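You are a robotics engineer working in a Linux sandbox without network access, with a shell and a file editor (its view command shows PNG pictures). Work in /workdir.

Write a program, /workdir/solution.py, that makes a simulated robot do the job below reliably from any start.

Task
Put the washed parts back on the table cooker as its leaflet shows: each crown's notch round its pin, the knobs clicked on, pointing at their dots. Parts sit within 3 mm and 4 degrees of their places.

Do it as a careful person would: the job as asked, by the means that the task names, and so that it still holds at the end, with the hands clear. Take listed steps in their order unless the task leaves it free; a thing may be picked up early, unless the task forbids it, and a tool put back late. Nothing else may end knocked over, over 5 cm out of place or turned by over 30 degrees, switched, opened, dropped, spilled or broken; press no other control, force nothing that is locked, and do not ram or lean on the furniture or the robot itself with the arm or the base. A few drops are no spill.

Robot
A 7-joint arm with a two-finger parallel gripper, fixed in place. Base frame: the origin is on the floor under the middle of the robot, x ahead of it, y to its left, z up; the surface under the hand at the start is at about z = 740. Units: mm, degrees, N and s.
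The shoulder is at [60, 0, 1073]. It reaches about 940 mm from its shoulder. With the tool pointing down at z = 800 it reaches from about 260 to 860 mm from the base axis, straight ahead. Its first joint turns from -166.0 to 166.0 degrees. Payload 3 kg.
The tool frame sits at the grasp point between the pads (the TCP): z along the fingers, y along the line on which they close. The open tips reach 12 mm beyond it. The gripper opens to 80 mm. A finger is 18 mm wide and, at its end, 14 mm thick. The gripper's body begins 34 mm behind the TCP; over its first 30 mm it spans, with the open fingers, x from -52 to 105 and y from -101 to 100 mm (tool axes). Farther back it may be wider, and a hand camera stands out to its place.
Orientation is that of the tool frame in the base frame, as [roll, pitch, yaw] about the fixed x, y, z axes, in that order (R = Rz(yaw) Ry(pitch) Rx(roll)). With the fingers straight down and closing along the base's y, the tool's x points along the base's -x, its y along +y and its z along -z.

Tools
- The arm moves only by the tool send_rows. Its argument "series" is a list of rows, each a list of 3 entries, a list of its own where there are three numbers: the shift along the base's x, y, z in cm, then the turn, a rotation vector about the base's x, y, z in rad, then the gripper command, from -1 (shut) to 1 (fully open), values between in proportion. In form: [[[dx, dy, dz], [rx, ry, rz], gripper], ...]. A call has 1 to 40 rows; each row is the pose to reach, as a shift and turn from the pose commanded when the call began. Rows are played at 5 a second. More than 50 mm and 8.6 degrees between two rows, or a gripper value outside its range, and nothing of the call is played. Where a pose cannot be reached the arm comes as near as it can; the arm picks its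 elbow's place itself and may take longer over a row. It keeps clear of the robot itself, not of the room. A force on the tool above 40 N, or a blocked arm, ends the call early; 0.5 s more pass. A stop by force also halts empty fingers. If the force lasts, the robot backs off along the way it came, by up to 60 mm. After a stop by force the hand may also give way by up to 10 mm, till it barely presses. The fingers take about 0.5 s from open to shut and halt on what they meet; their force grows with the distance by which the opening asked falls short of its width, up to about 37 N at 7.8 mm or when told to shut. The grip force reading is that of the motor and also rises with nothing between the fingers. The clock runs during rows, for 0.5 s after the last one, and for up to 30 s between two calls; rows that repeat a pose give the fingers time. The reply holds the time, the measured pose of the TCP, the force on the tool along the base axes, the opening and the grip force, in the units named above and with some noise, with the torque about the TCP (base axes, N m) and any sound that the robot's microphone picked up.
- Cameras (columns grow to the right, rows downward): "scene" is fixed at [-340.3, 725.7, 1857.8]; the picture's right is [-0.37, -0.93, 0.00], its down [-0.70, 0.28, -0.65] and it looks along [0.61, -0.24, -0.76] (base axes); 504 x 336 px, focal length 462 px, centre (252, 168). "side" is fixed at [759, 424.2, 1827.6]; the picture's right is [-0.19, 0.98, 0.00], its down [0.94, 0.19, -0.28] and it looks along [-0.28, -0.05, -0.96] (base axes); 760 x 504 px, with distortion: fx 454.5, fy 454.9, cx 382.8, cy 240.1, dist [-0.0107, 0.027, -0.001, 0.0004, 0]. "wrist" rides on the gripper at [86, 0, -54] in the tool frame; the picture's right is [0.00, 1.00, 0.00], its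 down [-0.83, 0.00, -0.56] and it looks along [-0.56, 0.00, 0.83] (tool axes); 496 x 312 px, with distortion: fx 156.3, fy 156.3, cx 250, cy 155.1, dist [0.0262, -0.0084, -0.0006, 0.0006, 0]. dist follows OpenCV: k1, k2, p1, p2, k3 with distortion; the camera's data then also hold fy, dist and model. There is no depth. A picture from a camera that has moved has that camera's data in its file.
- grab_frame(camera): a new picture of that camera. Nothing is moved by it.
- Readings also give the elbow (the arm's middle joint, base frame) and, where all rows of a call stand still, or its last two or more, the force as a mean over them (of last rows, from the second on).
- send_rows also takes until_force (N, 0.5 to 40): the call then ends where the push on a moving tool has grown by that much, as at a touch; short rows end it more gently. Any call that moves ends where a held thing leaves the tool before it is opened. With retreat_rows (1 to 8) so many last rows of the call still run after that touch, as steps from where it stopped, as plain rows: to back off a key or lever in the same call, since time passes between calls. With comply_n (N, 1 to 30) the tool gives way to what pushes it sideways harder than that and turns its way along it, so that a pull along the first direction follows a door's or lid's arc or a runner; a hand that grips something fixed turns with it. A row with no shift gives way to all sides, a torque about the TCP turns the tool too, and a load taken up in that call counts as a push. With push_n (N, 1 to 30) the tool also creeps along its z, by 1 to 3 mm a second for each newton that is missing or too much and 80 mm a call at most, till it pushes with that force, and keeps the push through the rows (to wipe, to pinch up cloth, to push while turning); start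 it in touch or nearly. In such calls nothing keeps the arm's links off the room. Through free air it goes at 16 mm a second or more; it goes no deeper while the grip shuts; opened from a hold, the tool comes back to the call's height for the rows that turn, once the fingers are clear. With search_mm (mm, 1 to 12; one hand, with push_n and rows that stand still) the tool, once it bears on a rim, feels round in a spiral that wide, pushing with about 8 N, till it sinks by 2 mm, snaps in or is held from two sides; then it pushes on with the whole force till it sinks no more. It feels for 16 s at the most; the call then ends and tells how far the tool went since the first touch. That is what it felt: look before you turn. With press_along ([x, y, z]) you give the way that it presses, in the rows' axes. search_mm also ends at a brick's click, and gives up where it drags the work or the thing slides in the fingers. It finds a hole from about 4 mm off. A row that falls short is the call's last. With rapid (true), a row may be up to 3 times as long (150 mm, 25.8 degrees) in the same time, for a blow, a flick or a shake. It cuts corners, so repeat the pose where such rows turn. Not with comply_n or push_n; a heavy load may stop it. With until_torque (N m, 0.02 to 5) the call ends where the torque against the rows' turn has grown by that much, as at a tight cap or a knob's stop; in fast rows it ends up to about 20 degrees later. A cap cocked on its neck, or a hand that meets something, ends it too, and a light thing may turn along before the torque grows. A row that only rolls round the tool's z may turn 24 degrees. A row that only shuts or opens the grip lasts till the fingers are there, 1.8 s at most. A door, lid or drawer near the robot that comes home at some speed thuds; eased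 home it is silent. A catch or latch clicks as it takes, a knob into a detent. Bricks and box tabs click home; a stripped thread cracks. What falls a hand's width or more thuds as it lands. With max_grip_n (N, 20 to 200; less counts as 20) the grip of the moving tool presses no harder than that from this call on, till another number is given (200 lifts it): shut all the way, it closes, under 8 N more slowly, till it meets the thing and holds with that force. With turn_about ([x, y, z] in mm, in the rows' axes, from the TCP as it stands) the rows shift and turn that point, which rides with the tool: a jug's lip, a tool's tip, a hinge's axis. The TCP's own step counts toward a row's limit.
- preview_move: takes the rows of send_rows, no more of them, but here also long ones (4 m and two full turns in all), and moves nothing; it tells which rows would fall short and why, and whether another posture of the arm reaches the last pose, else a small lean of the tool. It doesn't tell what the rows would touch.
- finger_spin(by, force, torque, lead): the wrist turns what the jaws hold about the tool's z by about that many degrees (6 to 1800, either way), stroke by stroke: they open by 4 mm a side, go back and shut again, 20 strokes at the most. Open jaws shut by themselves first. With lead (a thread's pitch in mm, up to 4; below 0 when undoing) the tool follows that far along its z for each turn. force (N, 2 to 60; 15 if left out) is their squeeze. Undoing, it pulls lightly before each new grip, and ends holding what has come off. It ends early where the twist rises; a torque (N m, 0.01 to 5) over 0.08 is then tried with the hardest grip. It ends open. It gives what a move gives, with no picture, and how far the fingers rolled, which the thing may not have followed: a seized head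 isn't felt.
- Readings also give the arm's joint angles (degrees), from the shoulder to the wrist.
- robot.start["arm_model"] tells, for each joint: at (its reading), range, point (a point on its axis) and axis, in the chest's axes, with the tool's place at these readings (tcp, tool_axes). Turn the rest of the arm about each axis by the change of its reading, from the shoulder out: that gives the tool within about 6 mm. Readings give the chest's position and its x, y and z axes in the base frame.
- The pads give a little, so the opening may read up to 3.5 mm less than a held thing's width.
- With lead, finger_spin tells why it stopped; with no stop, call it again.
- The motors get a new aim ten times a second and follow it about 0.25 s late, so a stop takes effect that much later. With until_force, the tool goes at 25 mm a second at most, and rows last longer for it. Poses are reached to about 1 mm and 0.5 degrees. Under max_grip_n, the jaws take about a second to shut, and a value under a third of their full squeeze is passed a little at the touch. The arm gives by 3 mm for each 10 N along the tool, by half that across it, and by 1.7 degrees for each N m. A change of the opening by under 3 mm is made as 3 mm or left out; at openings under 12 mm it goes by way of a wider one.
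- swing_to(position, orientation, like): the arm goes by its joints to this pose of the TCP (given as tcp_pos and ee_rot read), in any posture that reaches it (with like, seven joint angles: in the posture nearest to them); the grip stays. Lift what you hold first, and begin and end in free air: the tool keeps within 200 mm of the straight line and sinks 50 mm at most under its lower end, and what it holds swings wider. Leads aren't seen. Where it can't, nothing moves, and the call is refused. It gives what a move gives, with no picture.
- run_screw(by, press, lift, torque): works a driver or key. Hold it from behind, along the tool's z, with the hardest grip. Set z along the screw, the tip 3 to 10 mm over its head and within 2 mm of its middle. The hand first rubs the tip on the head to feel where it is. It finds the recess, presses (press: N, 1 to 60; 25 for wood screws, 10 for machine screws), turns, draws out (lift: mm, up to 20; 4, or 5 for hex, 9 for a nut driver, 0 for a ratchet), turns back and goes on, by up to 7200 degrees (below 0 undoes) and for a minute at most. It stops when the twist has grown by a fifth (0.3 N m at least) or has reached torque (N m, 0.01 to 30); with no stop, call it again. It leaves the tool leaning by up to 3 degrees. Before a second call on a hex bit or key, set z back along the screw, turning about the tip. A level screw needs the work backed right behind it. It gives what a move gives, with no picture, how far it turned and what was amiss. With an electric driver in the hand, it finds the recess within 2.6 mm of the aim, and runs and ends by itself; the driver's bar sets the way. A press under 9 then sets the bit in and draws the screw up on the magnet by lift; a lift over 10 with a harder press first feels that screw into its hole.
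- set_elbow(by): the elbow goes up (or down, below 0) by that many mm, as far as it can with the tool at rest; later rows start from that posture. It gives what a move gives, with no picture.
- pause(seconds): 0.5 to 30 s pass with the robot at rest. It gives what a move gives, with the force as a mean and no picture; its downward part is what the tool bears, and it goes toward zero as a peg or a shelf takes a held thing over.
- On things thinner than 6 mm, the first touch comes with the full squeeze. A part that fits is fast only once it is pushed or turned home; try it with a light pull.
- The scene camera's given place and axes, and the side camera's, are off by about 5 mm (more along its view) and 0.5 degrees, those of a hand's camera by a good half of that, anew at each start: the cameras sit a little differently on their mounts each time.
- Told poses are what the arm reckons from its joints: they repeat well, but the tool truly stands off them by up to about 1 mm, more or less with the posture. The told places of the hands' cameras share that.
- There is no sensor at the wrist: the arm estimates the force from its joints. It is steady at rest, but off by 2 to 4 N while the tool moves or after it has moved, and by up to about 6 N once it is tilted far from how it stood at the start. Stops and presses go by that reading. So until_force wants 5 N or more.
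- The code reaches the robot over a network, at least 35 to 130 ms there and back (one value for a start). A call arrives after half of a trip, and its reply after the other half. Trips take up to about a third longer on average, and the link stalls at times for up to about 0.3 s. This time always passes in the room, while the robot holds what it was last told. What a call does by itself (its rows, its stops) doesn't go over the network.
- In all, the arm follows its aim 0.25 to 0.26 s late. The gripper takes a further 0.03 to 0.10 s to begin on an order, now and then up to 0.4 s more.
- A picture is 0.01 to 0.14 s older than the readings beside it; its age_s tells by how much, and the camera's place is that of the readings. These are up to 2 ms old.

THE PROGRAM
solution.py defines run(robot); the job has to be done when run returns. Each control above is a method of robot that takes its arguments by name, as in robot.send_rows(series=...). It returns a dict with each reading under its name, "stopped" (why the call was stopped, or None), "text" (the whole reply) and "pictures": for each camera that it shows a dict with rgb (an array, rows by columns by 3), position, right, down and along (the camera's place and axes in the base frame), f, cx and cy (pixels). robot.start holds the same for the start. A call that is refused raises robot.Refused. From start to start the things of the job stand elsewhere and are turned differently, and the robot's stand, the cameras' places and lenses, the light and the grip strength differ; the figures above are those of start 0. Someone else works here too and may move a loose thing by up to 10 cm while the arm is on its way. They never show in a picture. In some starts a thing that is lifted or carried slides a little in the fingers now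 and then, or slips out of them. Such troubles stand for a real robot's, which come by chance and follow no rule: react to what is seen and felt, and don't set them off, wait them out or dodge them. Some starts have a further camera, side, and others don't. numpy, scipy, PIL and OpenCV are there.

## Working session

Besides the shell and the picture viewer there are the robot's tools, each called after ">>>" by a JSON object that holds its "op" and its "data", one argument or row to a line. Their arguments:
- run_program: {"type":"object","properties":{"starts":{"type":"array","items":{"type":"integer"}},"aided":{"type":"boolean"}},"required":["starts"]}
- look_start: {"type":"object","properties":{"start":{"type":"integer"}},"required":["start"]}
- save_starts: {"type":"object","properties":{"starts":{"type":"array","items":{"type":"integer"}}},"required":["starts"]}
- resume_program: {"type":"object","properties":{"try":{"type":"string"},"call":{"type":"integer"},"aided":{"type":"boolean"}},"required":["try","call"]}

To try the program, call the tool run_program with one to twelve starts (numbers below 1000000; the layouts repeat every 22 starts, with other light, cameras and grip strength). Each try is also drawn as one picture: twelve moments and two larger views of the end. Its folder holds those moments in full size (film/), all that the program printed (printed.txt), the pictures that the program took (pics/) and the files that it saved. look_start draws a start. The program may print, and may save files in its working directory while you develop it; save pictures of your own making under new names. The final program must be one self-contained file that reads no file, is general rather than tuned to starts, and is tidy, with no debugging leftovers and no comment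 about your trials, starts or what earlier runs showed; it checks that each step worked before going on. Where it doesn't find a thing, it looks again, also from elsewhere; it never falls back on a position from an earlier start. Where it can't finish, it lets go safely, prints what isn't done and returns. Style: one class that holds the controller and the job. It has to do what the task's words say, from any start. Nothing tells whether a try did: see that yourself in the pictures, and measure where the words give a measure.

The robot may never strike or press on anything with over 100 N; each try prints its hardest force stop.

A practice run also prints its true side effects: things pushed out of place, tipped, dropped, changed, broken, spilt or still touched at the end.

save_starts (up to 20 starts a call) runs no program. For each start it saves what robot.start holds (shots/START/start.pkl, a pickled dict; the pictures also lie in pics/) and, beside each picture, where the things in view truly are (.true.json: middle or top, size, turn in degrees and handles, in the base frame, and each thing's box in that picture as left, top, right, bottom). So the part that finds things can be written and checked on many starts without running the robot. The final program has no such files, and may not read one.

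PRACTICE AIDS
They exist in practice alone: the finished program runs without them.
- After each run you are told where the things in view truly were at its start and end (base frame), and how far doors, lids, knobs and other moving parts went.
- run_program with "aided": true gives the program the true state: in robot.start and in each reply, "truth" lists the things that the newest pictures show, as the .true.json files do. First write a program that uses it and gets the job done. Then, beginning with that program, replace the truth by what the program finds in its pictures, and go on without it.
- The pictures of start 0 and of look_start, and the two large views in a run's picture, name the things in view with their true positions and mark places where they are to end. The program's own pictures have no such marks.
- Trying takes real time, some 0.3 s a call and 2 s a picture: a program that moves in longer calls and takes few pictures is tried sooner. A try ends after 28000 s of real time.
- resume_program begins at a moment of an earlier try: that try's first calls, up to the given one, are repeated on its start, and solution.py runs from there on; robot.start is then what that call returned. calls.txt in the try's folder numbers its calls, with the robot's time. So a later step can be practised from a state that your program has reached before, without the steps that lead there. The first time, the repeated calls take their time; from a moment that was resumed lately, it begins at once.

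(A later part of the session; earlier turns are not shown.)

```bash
    def holding_at(self, pose):
        """The tool pose that puts the held part at a pose."""
        return pose @ inverse(self.held.pose)

    def bring(self, goal):
        """Carries the held part to a tool pose, as low as the table and what stands between allow."""
        held, things = self.held, self.things()
        margins = ((held.shape, held.pose, 11 + 0.2 * held.shape.radius), (HAND, np.eye(4), 6),
                   (fingers_shape(round(held.gap)), np.eye(4), 6))
        for z in np.arange(max(self.tool[2, 3] + 6, goal[2, 3]), self.safe_height + 70, 5):
            start, end = at_height(self.tool, z), at_height(goal, z)
            way = self.way(start, end, 25, held.load)
            if all(lowest(shape, way @ offset).min() > self.table[2, 3] + 5
                   and all(clearance(shape, tool @ offset, things, margin) >= margin for tool in way)
                   for shape, offset, margin in margins):
                break
        self.move(start, end, goal, step=30)

    def check_hold(self, view):
        """Measures where the part sits in the fingers now, in case it has slid or swung there."""
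        held = self.held
        axes = frame(*view.tool[:3, 3], yaw_of(view.tool @ DOWN))
        before, swing = view.tool @ held.pose, 4 * held.shape.give[4]
        swung = [axes @ frame(pitch=pitch) @ inverse(axes) @ before for pitch in np.arange(-swing, swing + 1, 2)]
        match = best_match(held.shape, swung, lattice(zs=np.arange(-12, 7)), [view], [])
        match, score = self.fit(held.shape, match, [view], [], held.shape.give, axes)
        moved = np.linalg.norm(carry(match, held.shape.wire) - carry(before, held.shape.wire), axis=1).max()
        if moved > 1.5 and score > self.fit(held.shape, before, [view], [], np.zeros(6))[1] + 0.05:
            held.pose = inverse(view.tool) @ match

    def check_cooker(self, view):
        """The cooker's pose as seen in the same picture as the held part."""
        screens = self.things()[1:] + [(self.held.shape, view.tool @ self.held.pose)]
        pose, score = self.fit(COOKER, self.cooker, [view], screens, (1, 1, 0, 0, 0, 0.2))
        if score < 0.6 * SURE["cooker"] or apart(pose, self.cooker) > 4:
            self.cooker_known = False
            raise RuntimeError("the cooker isn't where it was")
        return pose

    def misfit(self, name, pose):
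        """How far a part is from its place: sideways, upwards, in tilt and in turn."""
        shape, place = STEPS[name]
        off = inverse(self.cooker @ place) @ pose
        turn = abs(wrap(yaw_of(off), shape.period)) if shape.period else 0.0
        return np.array([np.hypot(*off[:2, 3]), off[2, 3], tilt_of(off), turn])

    def find_hole(self, target):
        """Lets the held part feel round for its hole or spindle, and then sets it straight."""
        self.play([self.tool] * 2, push_n=8, search_mm=4, press_along=[0, 0, -1])
        straight = frame(*(self.tool @ self.held.pose)[:3, 3] + [0, 0, 0.4], yaw_of(target))
        self.play(self.rows_to([self.holding_at(straight)], 10))

    def click_on(self):
        """Presses the held knob home; if no click is heard, a light pull tells whether it is fast."""
        self.feel(raised(self.tool, -14), 25, step=2)
        return "snap" in str(self.reading.get("heard")) or self.feel(raised(self.tool, 5), 6, step=1)

    def seat(self, name, end):
        """Lowers the held part onto its place until it sits there, and lets go."""
        held, place = self.held, inverse(self.cooker) @ end
        searches = held.shape.kind in ("crown", "knob")
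        entry = 22 if held.shape is KNOB else 15
        self.bring(raised(self.holding_at(end), entry + 10))
        for x, y in PROBES[:3 if searches else None]:
            view = self.look()
            self.check_hold(view)
            target = self.check_cooker(view) @ frame(x, y) @ place
            goal = self.holding_at(target)
            self.move(raised(goal, entry - 4), step=10)
            self.feel(raised(goal, -7), 8)
            if searches and self.tool[2, 3] - goal[2, 3] > 2.2:
                self.find_hole(target)
            self.check_hold(self.look())
            misfit = self.misfit(name, self.tool @ held.pose)
            if held.shape is KNOB:
                if np.all(misfit < (4, 7, 6, 2.5)) and self.click_on():
                    return self.let_go()
            elif np.all(misfit < (4, 2, 4, 2.5)):
                return self.let_go()
            self.move(raised(self.tool, 10), raised(goal, entry + 10), step=10)
        raise RuntimeError("it wouldn't sit in its place")

    def lay(self, rest):
        """Sets the held part down on the table and lets go."""
        name, goal = self.held.name, self.holding_at(rest)
        self.bring(raised(goal, 12 if apart(goal, self.tool) > 60 else 8))
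        self.feel(raised(goal, -12), 8, step=2)
        self.let_go()
        self.poses[name] = rest
        if self.lies_flat(rest):
            self.upset.pop(name, None)

    def let_go(self):
        """Opens the fingers and leaves upwards, or backwards from a part that may tip towards the hand."""
        held, self.held = self.held, None
        pose = self.poses[held.name] = self.tool @ held.pose
        self.grip(max(held.grasp.opening - 3, held.gap + 10))
        self.move(raised(self.tool, 45) if tilt_of(pose) < 20 else self.tool @ frame(z=-45), step=15)

    def sits(self, name, views):
        """Whether the views show a part in its place."""
        (shape, place), others = STEPS[name], self.things(but=name)
        pose, score = self.fit(shape, self.cooker @ place, views, others, LYING)
        askew, askew_score = self.fit(shape, pose, views, others, LOOSE)
        if askew_score > score + LEVEL_BONUS:
            pose, score = askew, askew_score
        return score > 0.7 * SURE[shape.kind] and np.all(self.misfit(name, pose) < (2.8, 2.5, 5, 3.5))

    def check_place(self, name):
        """Looks from two sides at a part that was let go, and tells whether it sits as it should."""
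        shape, pose = STEPS[name][0], self.poses[name]
        views = [self.look()]
        if shape.kind == "crown":
            pose, score = self.study_crown(shape, self.cooker @ STEPS[name][1], self.things(but=name), views)
            if not score or self.misfit(name, pose)[3] > 3.5:
                return False
        else:
            turn = self.heading(self.tool) - self.bearing(self.tool)
            views.append(self.look_at(pose, 110, turn + (90 if turn < 45 else -90)))
        return self.sits(name, views)

    def free_hand(self):
        """Lays what is still held on the table, opens the fingers and goes up."""
        held, self.held = self.held, None
        if held and self.grip(0) > 2:
            self.held, held.gap = held, self.reading["finger_gap"]
            self.lay(held.way_back)
        elif held:
            self.upset[held.name] = self.on_table((held.start + self.tool) / 2)
        elif self.reading["finger_gap"] > 2:
            self.grip(min(max(self.opening, self.reading["finger_gap"] + 12), 80))
        self.unwind()
        self.travel(self.tool)
        self.grip(80)

    # ------------------------------------------------------------ the steps

    def prepare(self):
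        self.find_cooker()
        self.survey()
        for left, right in (("left pan support", "right pan support"), ("left knob", "right knob")):
            if left in self.poses and right in self.poses:
                self.poses[left], self.poses[right] = sorted(
                    (self.poses[left], self.poses[right]), key=lambda pose: (inverse(self.cooker) @ pose)[0, 3])
        self.homes = dict(self.poses)

    def take_a_step(self, name):
        """Fits a loose part, or lays it where it is nearer to being fitted; tells whether it was fitted."""
        self.locate(name)
        start, knob = self.poses[name], STEPS[name][0] is KNOB
        if not knob and np.all(self.misfit(name, start)[:3] < (3, 3, 6)) and self.check_place(name):
            return True
        plan = fitting = self.plan_fitting(name, start) if self.lies_flat(start) else NO_PLAN
        if tilt_of(start) > 60:
            plan = self.plan_turning(name)
        elif fitting.cost > EASY:
            plan = self.plan_laying(name, fitting)
        if plan is NO_PLAN:
            raise RuntimeError("it can't be reached")
        self.pick(name, plan)
        if plan is not fitting:
            self.lay(plan.end)
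            return False
        self.seat(name, plan.end)
        if not knob and not self.check_place(name):
            self.upset[name] = self.poses[name]
            raise RuntimeError("it doesn't sit as it should")
        return True

    def fit_part(self, name):
        if not self.cooker_known:
            self.find_cooker()
        if not any(self.take_a_step(name) for _ in range(5)):
            raise RuntimeError("it won't lie so that it can be fitted")
        del self.poses[name]
        self.upset.pop(name, None)
        self.seated.append(name)

    def inspect(self):
        """Looks the finished cooker over and tells which parts aren't in their places."""
        views = [self.look_at(self.cooker @ frame(x, -60), 130, turn) for x, turn in ((70, 120), (0, 30), (-70, -60))]
        return [name for name in self.seated if STEPS[name][0].kind != "crown" and not self.sits(name, views)]

    def insist(self, what, step, *arguments, tries=8):
        for _ in range(tries):
            try:
                step(*arguments)
                return True
            except self.troubles as trouble:
                print(f"{what}: {trouble}")
            for _ in range(3):
                with suppress(*self.troubles):
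                    self.free_hand()
                    break
        return False

    def run(self):
        amiss = []
        if self.insist("cooker", self.prepare, tries=3) and all(self.insist(name, self.fit_part, name) for name in STEPS):
            with suppress(*self.troubles):
                amiss = self.inspect()
        with suppress(*self.troubles):
            self.travel(at_height(self.tool, self.safe_height + 80))
        missing = [name for name in STEPS if name not in self.seated or name in amiss]
        print("Not done: " + ", ".join(missing) if missing else "All parts are in their places.")


def run(robot):
    CookerJob(robot).run()
E
python3 - <<'E'
p='/workdir/dev/hooks.py';s=open(p).read()
a=s.index('    def take(');b=s.index('    def misfit')
s=s[:a]+'''    def pick(s,name,plan):
        g=plan.grasp
        pick=s.poses[name]@g.tool;put=plan.end@g.tool;th=s.things(but=name)
        s.say(' plan %.1f head %.0f -> %.0f lean %.0f %.0f z %.0f w %.0f strain %.1f %.1f stoop %.1f %.1f out %.1f'%(plan.cost,s.heading(pick)-yaw_of(s.cooker),s.heading(put)-yaw_of(s.cooker),180-tilt_of(pick),180-tilt_of(put),g.tool[2,3],g.width,s.strain(pick),s.strain(put),s.stoop(pick),s.stoop(put),s.outreach(pick)),
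              'clear',np.array([clearance(h,t,th) for t in(pick,put) for h in(HAND,fingers_shape(round(g.opening)))]).round(0),'LAY %s tilt %.0f -> %.0f'%((inverse(s.cooker)@plan.end)[:2,3].round(0),tilt_of(s.poses[name]),tilt_of(plan.end)) if lowest(STEPS[name][0],plan.end)<780 else '','cpu %.0f'%(time.process_time()-s.t0))
        return super().pick(name,plan)
    def unwind(s):
        q=s.reading['joint angles'];super().unwind()
        if q!=s.reading['joint angles']: s.say('  UNWOUND',q,s.reading['joint angles'],s.reading['stopped'])
    def locate(s,name):
        super().locate(name);p=s.poses[name];c=s.log[-1];T=c['truth'];T=(T['things'] if isinstance(T,dict) else T) or []
        m=middle_of(STEPS[name][0],p)[:3,3];T=sorted(T,key=lambda t:np.linalg.norm(t['centre']-m))[:1]
        s.say(' located',m.round(1),'yaw %.0f tilt %.0f'%(yaw_of(p),tilt_of(p)),[(t['name'],t['centre'],t['yaw'],t['tilt']) for t in T])
'''+s[b:]
s=s.replace("'tilt %.0f'%tilt_of(p) if askew else ''","('ASKEW' if askew else '')+(' tilt %.0f'%tilt_of(p) if askew or tilt_of(p)>1 else '')")
s=s.replace("    d=DEV=Dev(robot)\n","    d=DEV=globals().get('X',Dev)(robot)\n")
open(p,'w').write(s)
p='/workdir/dev/lib.py';s=open(p).read()
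s=s.replace("SimpleNamespace(start=st)","SimpleNamespace(start=st,Refused=KeyError)").replace("if p[2,3]>790];return J","if p[2,3]>790];J.homes={k:p for k,p in next(c for c in L['log'] if len(c['poses'])>6)['poses'].items()};return J")
open(p,'w').write(s)
E
dev/build.sh
```

```text
1347 solution.py
```

```bash
cd /workdir; ls; ls dev src runs | head -100; wc -l src/*.py
```

```text
dev
pics
runs
shots
solution.py
src
src_v1
src_v2
start0
v
dev:
base.py
bias.py
build.sh
cal1.py
core.py
dbg.py
dims.py
e1.py
e2.py
e3.py
e4.py
geo.py
hand.py
hooks.py
lay.py
lib.py
prof.py
shapes.py
show.py
sol.py
t1.py
t2.py
t3.py
t4.py
t5.py
tr.py
tt.sh
unw.py
x_blind.py
x_touch.py

runs:
003_start19
004_start21
005_start21
006_start21
007_start21
008_start3
009_start0
010_start0
010_start3
011_start0
011_start12
011_start3
012_start0
012_start1
012_start2
012_start3
012_start4
012_start5
013_start0
014_start0
015_start0
016_start0
016_start1
016_start16
016_start2
016_start20
016_start3
017_start0
018_start0
019_start0
020_start0
021_start10
021_start11
021_start12
021_start13
021_start14
021_start20
021_start4
021_start5
021_start6
021_start7
021_start8
021_start9

src:
a_core.py
b_shapes.py
c_job.py
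  359 src/a_core.py
  188 src/b_shapes.py
  727 src/c_job.py
 1274 total
```

```bash
cd /workdir; cat src/a_core.py
```

```text
"""Puts the washed parts back on the table cooker, in the order of its leaflet.

Things are found by their round edges and measured by laying models of their edges on the hand
camera's pictures. Poses are 4 x 4 matrices in the base frame, in mm and degrees.
"""
from contextlib import suppress
from functools import lru_cache
from itertools import product
from types import SimpleNamespace

import cv2
import numpy as np
from scipy.ndimage import maximum_filter, shift
from scipy.spatial import ConvexHull
from scipy.spatial.transform import Rotation

# ---------------------------------------------------------------- poses

inverse = np.linalg.inv


def frame(x=0.0, y=0.0, z=0.0, yaw=0.0, pitch=0.0, roll=0.0):
    pose = np.eye(4)
    pose[:3, :3] = Rotation.from_euler("xyz", [roll, pitch, yaw], degrees=True).as_matrix()
    pose[:3, 3] = x, y, z
    return pose


def twist(step):
    """The pose given by a shift and a rotation vector."""
    pose = np.eye(4)
    pose[:3, :3] = cv2.Rodrigues(np.radians(step[3:6]))[0]
    pose[:3, 3] = step[:3]
    return pose


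def untwist(pose):
    return np.r_[pose[:3, 3], Rotation.from_matrix(pose[:3, :3]).as_rotvec(degrees=True)]


def carry(pose, points):
    return points @ pose[:3, :3].T + pose[:3, 3]


def raised(pose, by):
    return frame(z=by) @ pose


def at_height(pose, z):
    return raised(pose, z - pose[2, 3])


def withdrawn(tool, by):
    """A tool pose moved as nearly upwards as the plane of its pads allows."""
    return frame(*by * unit((0, 0, 1) - tool[2, 1] * tool[:3, 1])) @ tool


def apart(a, b):
    return np.linalg.norm(a[:3, 3] - b[:3, 3])


def unit(vectors):
    return vectors / (np.linalg.norm(vectors, axis=-1, keepdims=True) + 1e-9)


def dot(a, b):
    return (a * b).sum(-1, keepdims=True)


def wrap(angle, period=360.0):
    return (angle + period / 2) % period - period / 2


def yaw_of(pose):
    return np.degrees(np.arctan2(pose[..., 1, 0] - pose[..., 0, 1], pose[..., 0, 0] + pose[..., 1, 1]))


def tilt_of(pose):
    return np.degrees(np.arccos(np.clip(pose[2, 2], -1, 1)))


# ---------------------------------------------------------------- solids and their edges

OUTLINE, PAINT, CREASE, SLIT = range(4)
"""Edge kinds: a dark thing's outline, paint that is dark on the left, any step, a fine dark line."""


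def tube(inner, outer, low, high, x=0.0, y=0.0):
    return SimpleNamespace(round=True, at=frame(x, y), inner=inner, outer=outer, low=low, high=high)


def block(xs, ys, zs, yaw=0.0):
    return SimpleNamespace(round=False, at=frame(yaw=yaw), box=np.array([xs, ys, zs], float).T)


def circle(kind, radius, z, x=0.0, y=0.0, spacing=2.0):
    """Rows of point, direction and kind along a level circle."""
    angle = np.linspace(0, 2 * np.pi, max(12, int(2 * np.pi * radius / spacing)), endpoint=False)
    cos, sin, one = np.cos(angle), np.sin(angle), np.ones_like(angle)
    return np.c_[x + radius * cos, y + radius * sin, z * one, -sin, cos, 0 * one, kind * one]


def path(kind, *corners, at=np.eye(4), spacing=2.0):
    """Rows of point, direction and kind along straight stretches from corner to corner."""
    corners, rows = carry(at, np.array(corners, float)), []
    for a, b in zip(corners, corners[1:]):
        count = max(1, int(np.linalg.norm(b - a) / spacing))
        rows += [np.r_[a + (b - a) * (k + 0.5) / count, unit(b - a), kind] for k in range(count)]
    return np.array(rows)


def outlines(solids, spacing=2.0):
    edges = []
    for s in solids:
        if s.round:
            edges += [circle(OUTLINE, r, z, *s.at[:2, 3], spacing)
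                      for r in (s.inner, s.outer) if r for z in (s.low, s.high)]
            continue
        (x0, y0, z0), (x1, y1, z1) = s.box
        lap = [(x0, y0), (x1, y0), (x1, y1), (x0, y1), (x0, y0)]
        edges += [path(OUTLINE, *[(*c, z) for c in lap], at=s.at, spacing=spacing) for z in (z0, z1)]
        edges += [path(OUTLINE, (*c, z0), (*c, z1), at=s.at, spacing=spacing) for c in lap[1:]]
    return edges


def blocked(solids, eye, points, reach=1.0, margin=0.0):
    """Which rays from the eye meet a solid within `reach` times the way to their point."""
    hit = np.zeros(len(points), bool)
    for s in solids:
        origin = (eye - s.at[:3, 3]) @ s.at[:3, :3]
        way = (points - eye) @ s.at[:3, :3]
        way[np.abs(way) < 1e-9] = 1e-9
        if s.round:
            ends = (np.array([[s.low - margin], [s.high + margin]]) - origin[2]) / way[:, 2]
            near, far = np.maximum(ends.min(0), 0), np.minimum(ends.max(0), reach)
            closest = np.clip(-(way[:, :2] @ origin[:2]) / (way[:, :2] ** 2).sum(1), near, far)
            r = np.linalg.norm(origin[:2] + np.array([closest, near, far])[..., None] * way[:, :2], axis=2)
            hit |= (near < far) & (r[0] < s.outer + margin) & (r[1:].max(0) > s.inner - margin)
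        else:
            ends = (s.box + [[-margin], [margin]] - origin)[:, None] / way
            hit |= np.maximum(ends.min(0).max(1), 0) < np.minimum(ends.max(0).min(1), reach)
    return hit


def distance(solids, points):
    """The least distance from the points to the solids; below zero where one is inside."""
    least = np.inf
    for s in solids if len(points) else ():
        p = (points - s.at[:3, 3]) @ s.at[:3, :3]
        if s.round:
            r = np.hypot(p[:, 0], p[:, 1])
            beyond = np.c_[np.maximum(r - s.outer, (s.inner or -np.inf) - r),
                           np.maximum(p[:, 2] - s.high, s.low - p[:, 2])]
        else:
            beyond = np.maximum(p - s.box[1], s.box[0] - p)
        least = min(least, (np.linalg.norm(np.maximum(beyond, 0), axis=1) + np.minimum(beyond.max(1), 0)).min())
    return least


def clearance(shape, pose, things, enough=25.0):
    """How far a shape at a pose stays from the things, each a shape and its pose."""
    least = enough
    for other, other_pose in things:
        between = inverse(other_pose) @ pose
        for a, b, carrier in ((shape, other, between), (other, shape, inverse(between))):
            points = carry(carrier, a.wire)
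            near = np.all((points > b.bounds[0] - enough) & (points < b.bounds[1] + enough), axis=1)
            least = min(least, distance(b.solids, points[near]))
    return least


def lowest(shape, poses):
    return (poses[..., 2, :3] @ shape.hull.T).min(-1) + poses[..., 2, 3]


def middle_of(shape, pose):
    return frame(*carry(pose, shape.bounds.mean(0)))


def spun(shape, pose, **angles):
    """A pose turned about the shape's middle, round the base frame's axes."""
    middle = middle_of(shape, pose)
    return middle @ frame(**angles) @ inverse(middle) @ pose


def set_down(shape, attitude):
    """The pose in which a shape, turned to an attitude, stands on the origin."""
    return frame(*-middle_of(shape, attitude)[:2, 3], -lowest(shape, attitude)) @ attitude


# ---------------------------------------------------------------- pictures


def make_view(picture):
    """A picture with its lens, its camera's pose and its brightness gradient."""
    rgb = np.asarray(picture["rgb"], np.float32)
    grey = cv2.GaussianBlur(rgb.mean(2), (0, 0), 0.6)
    level = cv2.GaussianBlur(grey, (0, 0), 8) + 30
    slope = np.dstack([cv2.Scharr(grey, cv2.CV_32F, *d) / (32 * level) for d in ((1, 0), (0, 1))])
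    camera = np.eye(4)
    camera[:3, :3] = Rotation.from_matrix(np.array([picture[k] for k in ("right", "down", "along")]).T).as_matrix()
    camera[:3, 3] = picture["position"]
    return SimpleNamespace(
        rgb=rgb, grey=grey, slope=slope, camera=camera, screens=[],
        grain=max(0.012, 2.5 * np.percentile(np.linalg.norm(slope, axis=2), 30)),
        focal=np.array([picture["f"], picture.get("fy", picture["f"])]),
        centre=np.array([picture["cx"], picture["cy"]]), dist=picture.get("dist", np.zeros(5)))


def project(view, pose, points):
    """The pixels of points given in the frame `pose`; what is behind the camera lands far outside."""
    points = carry(inverse(view.camera) @ pose, points)
    flat = np.clip(points[..., :2] / np.maximum(points[..., 2:], 1e-3), -2.5, 2.5)
    x, y = flat[..., 0], flat[..., 1]
    k1, k2, p1, p2, k3 = view.dist
    r2 = np.minimum(x * x + y * y, 4.0)
    bulge = 1 + r2 * (k1 + r2 * (k2 + r2 * k3))
    bent = np.stack([x * bulge + 2 * p1 * x * y + p2 * (r2 + 2 * x * x),
                     y * bulge + 2 * p2 * x * y + p1 * (r2 + 2 * y * y)], -1)
    return bent * view.focal + view.centre


def inside(view, pixels, border=3):
    return np.all((pixels > border) & (pixels < np.array(view.grey.shape[::-1]) - 1 - border), -1)


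def sample(image, pixels):
    return cv2.remap(image, pixels.astype(np.float32), None, cv2.INTER_LINEAR)


def visible_edges(shape, pose, view, screens):
    """The shape's edge points that show in a view, with the picture's normal from dark to light."""
    eye = (inverse(pose) @ view.camera)[:3, 3]
    points, ways, kinds = shape.edges[:, :3], shape.edges[:, 3:6], shape.edges[:, 6]
    left = np.cross(ways, unit(points - eye))
    keep = (np.linalg.norm(left, axis=1) > 0.3) & inside(view, project(view, pose, points))
    keep &= (kinds != SLIT) | (np.linalg.norm(eye) < 180)
    points, ways, kinds, left = points[keep], ways[keep], kinds[keep], unit(left[keep])
    on_left = blocked(shape.solids, eye, points + 0.15 * left, 9.0)
    on_right = blocked(shape.solids, eye, points - 0.15 * left, 9.0)
    keep = np.where(kinds == OUTLINE, on_left != on_right, ~blocked(shape.solids, eye, points, 1.0, -0.3))
    for screen, screen_pose in view.screens + screens:
        back = inverse(screen_pose)
        keep &= ~blocked(screen.solids, (back @ view.camera)[:3, 3], carry(back @ pose, points), 1.0, 0.7)
    side = np.where((kinds == OUTLINE) & on_right, -1.0, 1.0)[keep]
    points, ways = points[keep], ways[keep]
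    pixels = project(view, pose, points)
    along = unit(project(view, pose, points + 0.1 * ways) - pixels)
    return SimpleNamespace(points=points, kinds=kinds[keep], pixels=pixels,
                           normals=along[:, ::-1] * [-1, 1] * side[:, None])


def edge_strength(view, edges, pixels):
    """The slope across and along each edge point at each of its candidate pixels, in grains."""
    if not len(pixels):
        return np.zeros((2, *pixels.shape[:2]))
    normals, kinds = edges.normals[:, None], edges.kinds[:, None]
    slope = sample(view.slope, pixels)
    across = slope[..., 0] * normals[..., 0] + slope[..., 1] * normals[..., 1]
    along = slope[..., 0] * normals[..., 1] - slope[..., 1] * normals[..., 0]
    strength = np.where(kinds == CREASE, np.abs(across), across)
    slits = edges.kinds == SLIT
    if slits.any():
        n = normals[slits]
        rise, fall = ((sample(view.slope, pixels[slits] + s * n) * s * n).sum(-1) for s in (1, -1))
        strength[slits] = (rise + fall) / 2 - np.abs(rise - fall) / 4
    return strength / view.grain, np.abs(along) / view.grain


def belief(strength):
    """From 0 to 1: how surely a slope of so many grains is an edge."""
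    return np.maximum(strength, 0) ** 2 / (strength ** 2 + 1.5)


def edge_offsets(view, edges, reach):
    """Per edge point, the way in pixels along its normal to the picture's edge, and a weight."""
    steps = np.arange(-reach - 0.5, reach + 0.6, 0.5)
    strength, askew = edge_strength(view, edges, edges.pixels[:, None] + steps[:, None] * edges.normals[:, None])
    middle = strength[:, 1:-1]
    peak = (middle >= strength[:, :-2]) & (middle > strength[:, 2:])
    clear = np.maximum(middle - askew[:, 1:-1], 0) * peak
    best = np.argmax(np.sqrt(clear) * np.exp(-0.7 * (steps[1:-1] / reach) ** 2), axis=1)
    rows = np.arange(len(best))
    before, at, after = strength[rows[:, None], np.clip(best[:, None] + [-1, 1, 3], 0, len(steps) - 1)].T
    between = np.clip(0.5 * (before - after) / np.minimum(before - 2 * at + after, -1e-6), -0.5, 0.5)
    return steps[best + 1] + between, belief(clear[rows, best])


def align(shape, views, screens, poses_for, spread, reaches=(5, 3.5, 2.5, 1.5, 1.5)):
    """Finds the unknowns that lay a shape's edges on those in the views.

    `poses_for(unknowns)` gives the shape's pose for each view, and `spread` tells how far each
    unknown may be from zero. Returns the unknowns and each edge point's agreement from 0 to 1.
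    """
    spread = np.maximum(spread, 1e-3)
    x = np.zeros(len(spread))

    def misses(unknowns):
        return np.concatenate([((project(view, pose, e.points) - e.pixels) * e.normals).sum(1) - offsets
                               for view, pose, e, (offsets, _) in zip(views, poses_for(unknowns), seen, found)])

    for reach in reaches:
        seen = [visible_edges(shape, pose, view, screens) for view, pose in zip(views, poses_for(x))]
        found = [edge_offsets(view, edges, reach) for view, edges in zip(views, seen)]
        trust = np.concatenate([weights for _, weights in found])
        miss = misses(x)
        rate = np.array([(misses(x + 0.01 * d) - miss) / 0.01 for d in np.eye(len(x))]).T
        step = np.zeros(len(x))
        for width in reach * np.array([0.8, 0.6, 0.45, 0.3, 0.3]):
            weighted = rate.T * trust / (1 + ((miss + rate @ step) / width) ** 2) ** 2
            step = -np.linalg.solve(weighted @ rate + np.diag(spread ** -2), weighted @ miss + x / spread ** 2)
        x = x + step
    return x, trust * np.exp(-((miss + rate @ step) / 0.9) ** 2)


def best_match(shape, poses, shifts, views, screens):
    """Of all the poses, each moved by each of the shifts, the one whose edges show best."""
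    totals, counts = np.zeros((len(poses), len(shifts))), np.zeros((len(poses), 1))
    for k, pose in enumerate(poses):
        for view in views:
            edges = visible_edges(shape, pose, view, screens)
            pixels = project(view, pose, edges.points[:, None] + shifts @ pose[:3, :3])
            strength, askew = edge_strength(view, edges, pixels)
            totals[k] += belief(strength - askew).sum(0)
            counts[k] += len(pixels)
    merit = totals - 0.5 * counts * (totals / np.maximum(counts, 1)).max()
    k, j = np.unravel_index(merit.argmax(), merit.shape)
    return frame(*shifts[j]) @ poses[k]


def lattice(xs=(0,), ys=(0,), zs=(0,)):
    return np.stack(np.meshgrid(xs, ys, zs), -1).reshape(-1, 3)


def circle_votes(view, area, span, cell, circles):
    """Over a level area: how well circles (radius, height, which side is dark) show round each spot."""
    xs, ys = np.meshgrid(*(np.arange(-half, half + cell, cell) for half in span))
    votes = np.zeros(xs.shape)
    for z in {z for _, z, _ in circles}:
        pixels = project(view, area, np.dstack([xs, ys, np.full(xs.shape, z)])).astype(np.float32)
        slope = sample(view.slope, pixels)
        way = np.arctan2(*((slope * np.gradient(pixels, axis=axis)).sum(-1) for axis in (0, 1)))
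        sure = (belief(np.linalg.norm(slope, axis=2) / view.grain) * inside(view, pixels)).astype(np.float32)
        for radius, _, dark in (c for c in circles if c[1] == z):
            steps = cell * np.arange(-int(radius / cell) - 1, int(radius / cell) + 2)
            spoke = steps + 1j * steps[:, None]
            rim = np.maximum(1 - np.abs(np.abs(spoke) - radius) / cell, 0)
            for turns, share in ((1, 0.5 * dark), (2, 0.5)) if dark else ((2, 1.0),):
                for wave in (np.cos, np.sin):
                    votes += cv2.filter2D(sure * wave(turns * way), -1, share * rim * wave(turns * np.angle(spoke)) / rim.sum(),
                                          borderType=cv2.BORDER_CONSTANT)
    return votes / len(circles)


def peaks(votes, span, cell, count):
    """The strongest spots of a map of votes, each as its row and column and its x and y."""
    rows, columns = np.nonzero(votes == maximum_filter(votes, int(30 / cell) | 1))
    best = np.argsort(-votes[rows, columns])[:count]
    return [((r, c), c * cell - span[0], r * cell - span[1]) for r, c in zip(rows[best], columns[best])]
```

```bash
cd /workdir; cat src/b_shapes.py
```

```text
# ---------------------------------------------------------------- the cooker, its parts and the hand
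# A part's origin is the middle of its underside. The cooker's is on its top, midway between the
# burners, with y towards the back. A part in its place is not turned against the cooker.
# Of a part, `period` is the turn after which it looks the same (0: any), `turns` are those tried
# in a picture, `circles` are what it is found by, and `give` is how it may move between the pads.
# `rests` are the attitudes that it can lie in. If it has to be turned over, it is held by its `rim`
# (radius, from and to what height) and let go at the tilts in `stages`; from the first it falls upright.

DOWN = np.diag([-1.0, 1.0, -1.0, 1.0])
UPRIGHT, ON_EDGE, OVERTURNED = (frame(pitch=tilt) for tilt in (0, 90, 180))
CAMERA_MOUNT = np.array([[0, -0.8269, -0.5624, 86.4], [1, 0, 0, 0], [0, -0.5624, 0.8269, -54.6], [0, 0, 0, 1]])


def shape_of(solids, edges=(), **facts):
    wire = np.vstack(outlines(solids, 4))[:, :3]
    return SimpleNamespace(solids=solids, edges=np.vstack(edges or [np.zeros((0, 7))]), wire=wire,
                           hull=wire[ConvexHull(wire).vertices], bounds=np.array([wire.min(0), wire.max(0)]), **facts)


def crown_shape(radius, top, facets):
    solids = [tube(6.2, radius - 0.5, 6, 17.7), tube(7.9, top - 0.6, 17, 24.4), tube(6.2, radius - 10, 0, 6)]
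    edges = [circle(PAINT, 5.9, 21.6, spacing=1.5), circle(CREASE, 7.6, 25, spacing=1.5),
             circle(CREASE, top, 23.6), circle(CREASE, radius, 6, spacing=4)]
    edges += [path(CREASE, (x, -np.sqrt(radius ** 2 - x ** 2), 7), (x, -np.sqrt(radius ** 2 - x ** 2), 17), spacing=1.2)
              for x in (-5, 5)]
    edges += [path(SLIT, (radius, 0, 13), (radius, 0, 18), (radius - 3.2, 0, 19.3), at=frame(yaw=yaw), spacing=1.5)
              for yaw in range(-66, 247, 12)]
    return shape_of(solids, edges, kind="crown", radius=radius, facets=facets, period=360, turns=range(0, 12, 2),
                    circles=[(5.9, 21.6, 1), (top, 23.6, 0), (radius, 6, 0)], give=(0.2, 0, 4, 0, 1, 2),
                    rests=[UPRIGHT, ON_EDGE, OVERTURNED], rim=(radius, 6, 17.7), stages=(25, 92, 180))


def cap_shape(radius):
    solids = [tube(radius - 3, radius, 0, 7.8), tube(0, radius - 1.9, 5, 10)]
    creases = [circle(CREASE, radius - inset, z) for inset, z in ((1.9, 10), (0, 7.8), (0, 0), (3, 0))]
    return shape_of(solids, outlines(solids, 3) + creases, kind="cap", radius=radius, period=0, turns=[0],
                    circles=[(radius, 0, 1), (radius, 7.8, 1)], give=(0, 0, 4, 0, 0, 0),
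                    rests=[UPRIGHT, ON_EDGE, OVERTURNED], rim=(radius, 0, 7.8), stages=(45, 90, 180))


def support_shape():
    solids = [tube(65.1, 71.9, 0, 8.2)]
    for yaw in range(45, 360, 90):
        solids += [block((29.5, 73.5), (-2.6, 2.6), (35.5, 43.4), yaw), block((66, 73.5), (-2.6, 2.6), (5, 36), yaw)]
    return shape_of(solids, outlines(solids, 3), kind="support", radius=73, period=90, turns=range(0, 90, 3),
                    circles=[(71.9, 0, 1), (71.9, 8.2, 1), (65.1, 0, -1), (65.1, 8.2, -1)], give=(2, 0, 4, 0, 8, 0),
                    rests=[UPRIGHT], stages=())


def ring_shape():
    solids = [tube(23, 28.1, 0, 12), tube(45, 50, 6, 12)]
    edges = [circle(CREASE, r, z, spacing=2.5) for r in (23, 28.1, 45, 50) for z in (0 if r < 40 else 6, 12)]
    for yaw in range(0, 360, 60):
        solids.append(block((27, 46), (-1.75, 1.75), (6, 12), yaw))
        edges += [path(CREASE, (30, y, z), (43.5, y, z), at=frame(yaw=yaw)) for y in (-1.75, 1.75) for z in (6, 12)]
    return shape_of(solids, edges, kind="ring", radius=50, period=60, turns=range(0, 60, 3),
                    circles=[(r, 12, 0) for r in (23, 28.1, 45, 50)], give=(1, 0, 4, 0, 6, 1),
                    rests=[UPRIGHT, OVERTURNED], rim=(28.1, 0, 6), stages=(74, 180))


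def knob_shape():
    solids = [tube(0, 17.9, 0, 5.7), tube(0, 17, 3, 7.4), block((-5.55, 5.55), (-16.4, 16.4), (5, 23.3))]
    pointer = [(-1.55, 2.8, 24), (-1.55, 15.3, 24), (1.55, 15.3, 24), (1.55, 2.8, 24), (-1.55, 2.8, 24)]
    marks = [path(PAINT, *pointer, spacing=0.8), circle(CREASE, 3.2, 0, spacing=1)]
    return shape_of(solids, outlines(solids, 1.5) + marks, kind="knob", radius=18, period=360, turns=range(0, 360, 6),
                    circles=[(17.9, 0, 1), (17.9, 5.7, 1)], give=(0, 0, 4, 0, 0, 0),
                    rests=[UPRIGHT, frame(roll=95), frame(pitch=125), OVERTURNED], rim=(18, 0, 5.7), stages=(45, 120, 180))


def cooker_shape():
    solids, edges, burners = [block((-200, 200), (-146, 90), (-62, 0))], [], {}
    for x, bore, seat in ((-100, 20.3, 32), (100, 13.4, 25)):
        solids += [tube(bore, seat, 0, 7, x), tube(60.7, 62.5, 0, 7, x)]
        edges += [circle(PAINT, bore, 6.9, x), circle(CREASE, seat, 7.8, x), circle(CREASE, 60.7, 7, x, spacing=5)]
        burners[x] = [(bore, 6.9, 1), (62.5, 0, 1), (62.5, 7, 1)]
    for x in (-45, 45):
        solids.append(tube(0, 3, 0, 18, x, -118))
        edges += [circle(PAINT, 2.8, 0, x, -92, 0.8), circle(PAINT, 3, 0, x, -118, 1)]
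        for dx, y, size in ((-26, -118.8, 1.0), (-17, -137.6, 0.7)):
            flame = size * np.array([(2.3, 0, 0), (0, 5, 0), (-2.3, 0, 0), (0, -3.2, 0), (2.3, 0, 0)])
            edges.append(path(PAINT, *flame, at=frame(x + dx, y), spacing=1.2))
    return shape_of(solids, edges, kind="cooker", height=62, burners=burners)


@lru_cache
def fingers_shape(gap):
    """Both fingers in the tool's frame, each as pad, shank and root."""
    return shape_of([block((-half, half), sorted(side * (gap / 2 + np.array(across))), along)
                     for side in (1, -1)
                     for half, across, along in ((9, (0, 14), (-6, 12)), (10, (4, 21), (-16, -6)), (11, (8, 27), (-35, -16)))])


HAND = shape_of([block((-23, 23), (-103, 103), (-108, -34)), block((-54, -23), (-17, 17), (-85, -44)),
                 block((23, 76), (-10, 10), (-100, -68)), block((76, 112), (-16, 16), (-86, -60)),
                 block((90, 104), (-16, 16), (-60, -50)), tube(0, 46, -200, -108)])
"""Palm, the box on its back, the camera's stalk, the camera and the wrist, in the tool's frame."""
PALM = shape_of([block((-25, 25), (-104, 104), (-108, -34))])
LEAFLET = shape_of([block((-260, 260), (180, 300), (-62, 200))])
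"""The room behind the cooker that the hand keeps out of."""
COOKER, SUPPORT, KNOB = cooker_shape(), support_shape(), knob_shape()
STEPS = {
    "large crown": (crown_shape(30, 25.8, 14), frame(-100, 0, 0.5)),
    "small crown": (crown_shape(23, 19.6, 12), frame(100, 0, 0.5)),
    "large cap": (cap_shape(30), frame(-100, 0, 20)),
    "small cap": (cap_shape(23), frame(100, 0, 20)),
    "left pan support": (SUPPORT, frame(-100, 0, 0)),
    "right pan support": (SUPPORT, frame(100, 0, 0)),
    "coffee pot ring": (ring_shape(), frame(100, 0, 38)),
    "left knob": (KNOB, frame(-45, -118, 0)),
    "right knob": (KNOB, frame(45, -118, 0)),
}
"""The leaflet's order, with each part's shape and its place on the cooker."""


def cooker_guesses(view, area, span, cell):
    """Poses of the cooker that fit the two burners as one view shows them, with their votes."""
    burners = {x: circle_votes(view, area, span, cell, circles) for x, circles in COOKER.burners.items()}
    yaws = np.arange(0, 360, 2)
    ways = np.c_[np.sin(np.radians(yaws)), np.cos(np.radians(yaws))] / cell
    pairs = np.array([np.minimum(*(shift(votes, -x * way, order=0) for x, votes in burners.items())) for way in ways])
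    votes, turn = pairs.max(0), yaws[pairs.argmax(0)]
    return [(area @ frame(x, y, 0, turn[spot]), votes[spot]) for spot, x, y in peaks(votes, span, cell, 2)]


def notch_of(shape, pose, views):
    """A crown's pose, turned by whole ports so that its notch lies where three ports are missing.

    Also tells how clear that is, as the lead over the next best turn, in ports.
    """
    angles = np.radians(np.arange(-90, 270, 6))
    radii = shape.radius - np.array([[0.7], [1.4], [2.1]])
    points = np.dstack([radii * np.cos(angles), radii * np.sin(angles), np.full((3, 60), 18.5)])
    dark = 0
    for view in views:
        grey = np.log(sample(view.grey, project(view, pose, points)).mean(0) + 10)
        dark += np.maximum(np.minimum(grey[1::2], np.roll(grey[1::2], 1)) - grey[::2], 0)
    three = dark + np.roll(dark, 1) + np.roll(dark, -1)
    first, second = np.argsort(three)[:2]
    return pose @ frame(yaw=12 * first), (three[second] - three[first]) / (np.median(dark) + 0.01)


def grasps_of(shape, firm):
    """Ways to hold a part: the tool in its frame, the width held, the opening and a cost.

    Firm ones are deep, and take a knob across its bar, which lines the pointer up with the pads.
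    The others only serve to lay a part where it can be taken firmly. A crown is taken by its flats.
    """
    def grasp(at, z, heading, lean, width, play, cost):
        tool = at @ frame(0, 0, z + min(0.13 * abs(lean), 3), heading, -lean) @ DOWN
        return SimpleNamespace(tool=tool, width=width, opening=min(width + play, 80), cost=cost + (lean / 12) ** 2)

    middle, around, leans = np.eye(4), range(0, 360, 15), (0, 10, -10, 20, -20)
    if shape.kind == "crown":
        ways = [(middle, 21, heading, lean, 2 * shape.radius, 16, abs(wrap(heading - 90)) / 60)
                for heading in np.arange(0, 360, 360 / shape.facets) if abs(wrap(heading, 180)) > 25 for lean in leans]
    elif shape.kind == "cap":
        ways = [(middle, 13, heading, lean, 2 * shape.radius, 16, 0) for heading in around for lean in leans]
    elif shape.kind == "support":
        ways = [(frame(yaw=arm) @ frame(out), 44, heading, lean, 6, 24, (heading == 0) + (out - 40) / 4)
                for arm in range(45, 360, 90) for out in (40, 55, 68)[:1 if firm else 3]
                for heading in (0, 180) for lean in (*leans, 30, -30, 40, -40)]
    elif shape.kind == "ring":
        ways = [(frame(yaw=spoke) @ frame(36.5), 14, heading, lean, 27, 15, 0)
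                for spoke in range(0, 360, 60) for heading in (90, 270) for lean in leans]
    else:
        ways = [(middle, 21.5, heading, lean, 11.5, 18, 0) for heading in (90, 270) for lean in leans]
        if not firm:
            ways += [(middle, 22, heading, lean, 33, 18, 1) for heading in (0, 180) for lean in leans]
            ways += [(middle, 13, heading, lean, 36, 14, 2) for heading in around for lean in leans]
    rises = (0,) if firm else (0, 3, 9) if shape.kind == "knob" else (0, 3)
    return [grasp(at, z + rise, heading, lean, width, play, cost + rise)
            for at, z, heading, lean, width, play, cost in ways for rise in rises if rise < 9 or z > 20]


def turning_grasps(shape):
    """Ways to hold a part by its rim from any side, with the fingers closing along its y."""
    radius, low, high = shape.rim
    contact, grasps = lattice(zs=np.arange(low + 0.25, high, 0.5)), []
    for x, back, side, angle in product((-5, 0, 5), (4, 7, 10, 13), (0, 180), range(0, 360, 5)):
        tool = frame(z=(low + high) / 2, pitch=angle) @ frame(x, 0, back, side) @ DOWN
        across, _, along = carry(inverse(tool), contact).T
        on_pad = 0.5 * np.sum((np.abs(across) < 7.5) & (along < 10.5))
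        if on_pad >= 3.5 and clearance(fingers_shape(round(2 * radius) + 16), tool, [(shape, UPRIGHT)], 2) > 0.8:
            cost = (abs(x) + back) / 5 + max(7 - on_pad, 0)
            grasps.append(SimpleNamespace(tool=tool, width=2 * radius, opening=2 * radius + 16, cost=cost))
    return grasps
```

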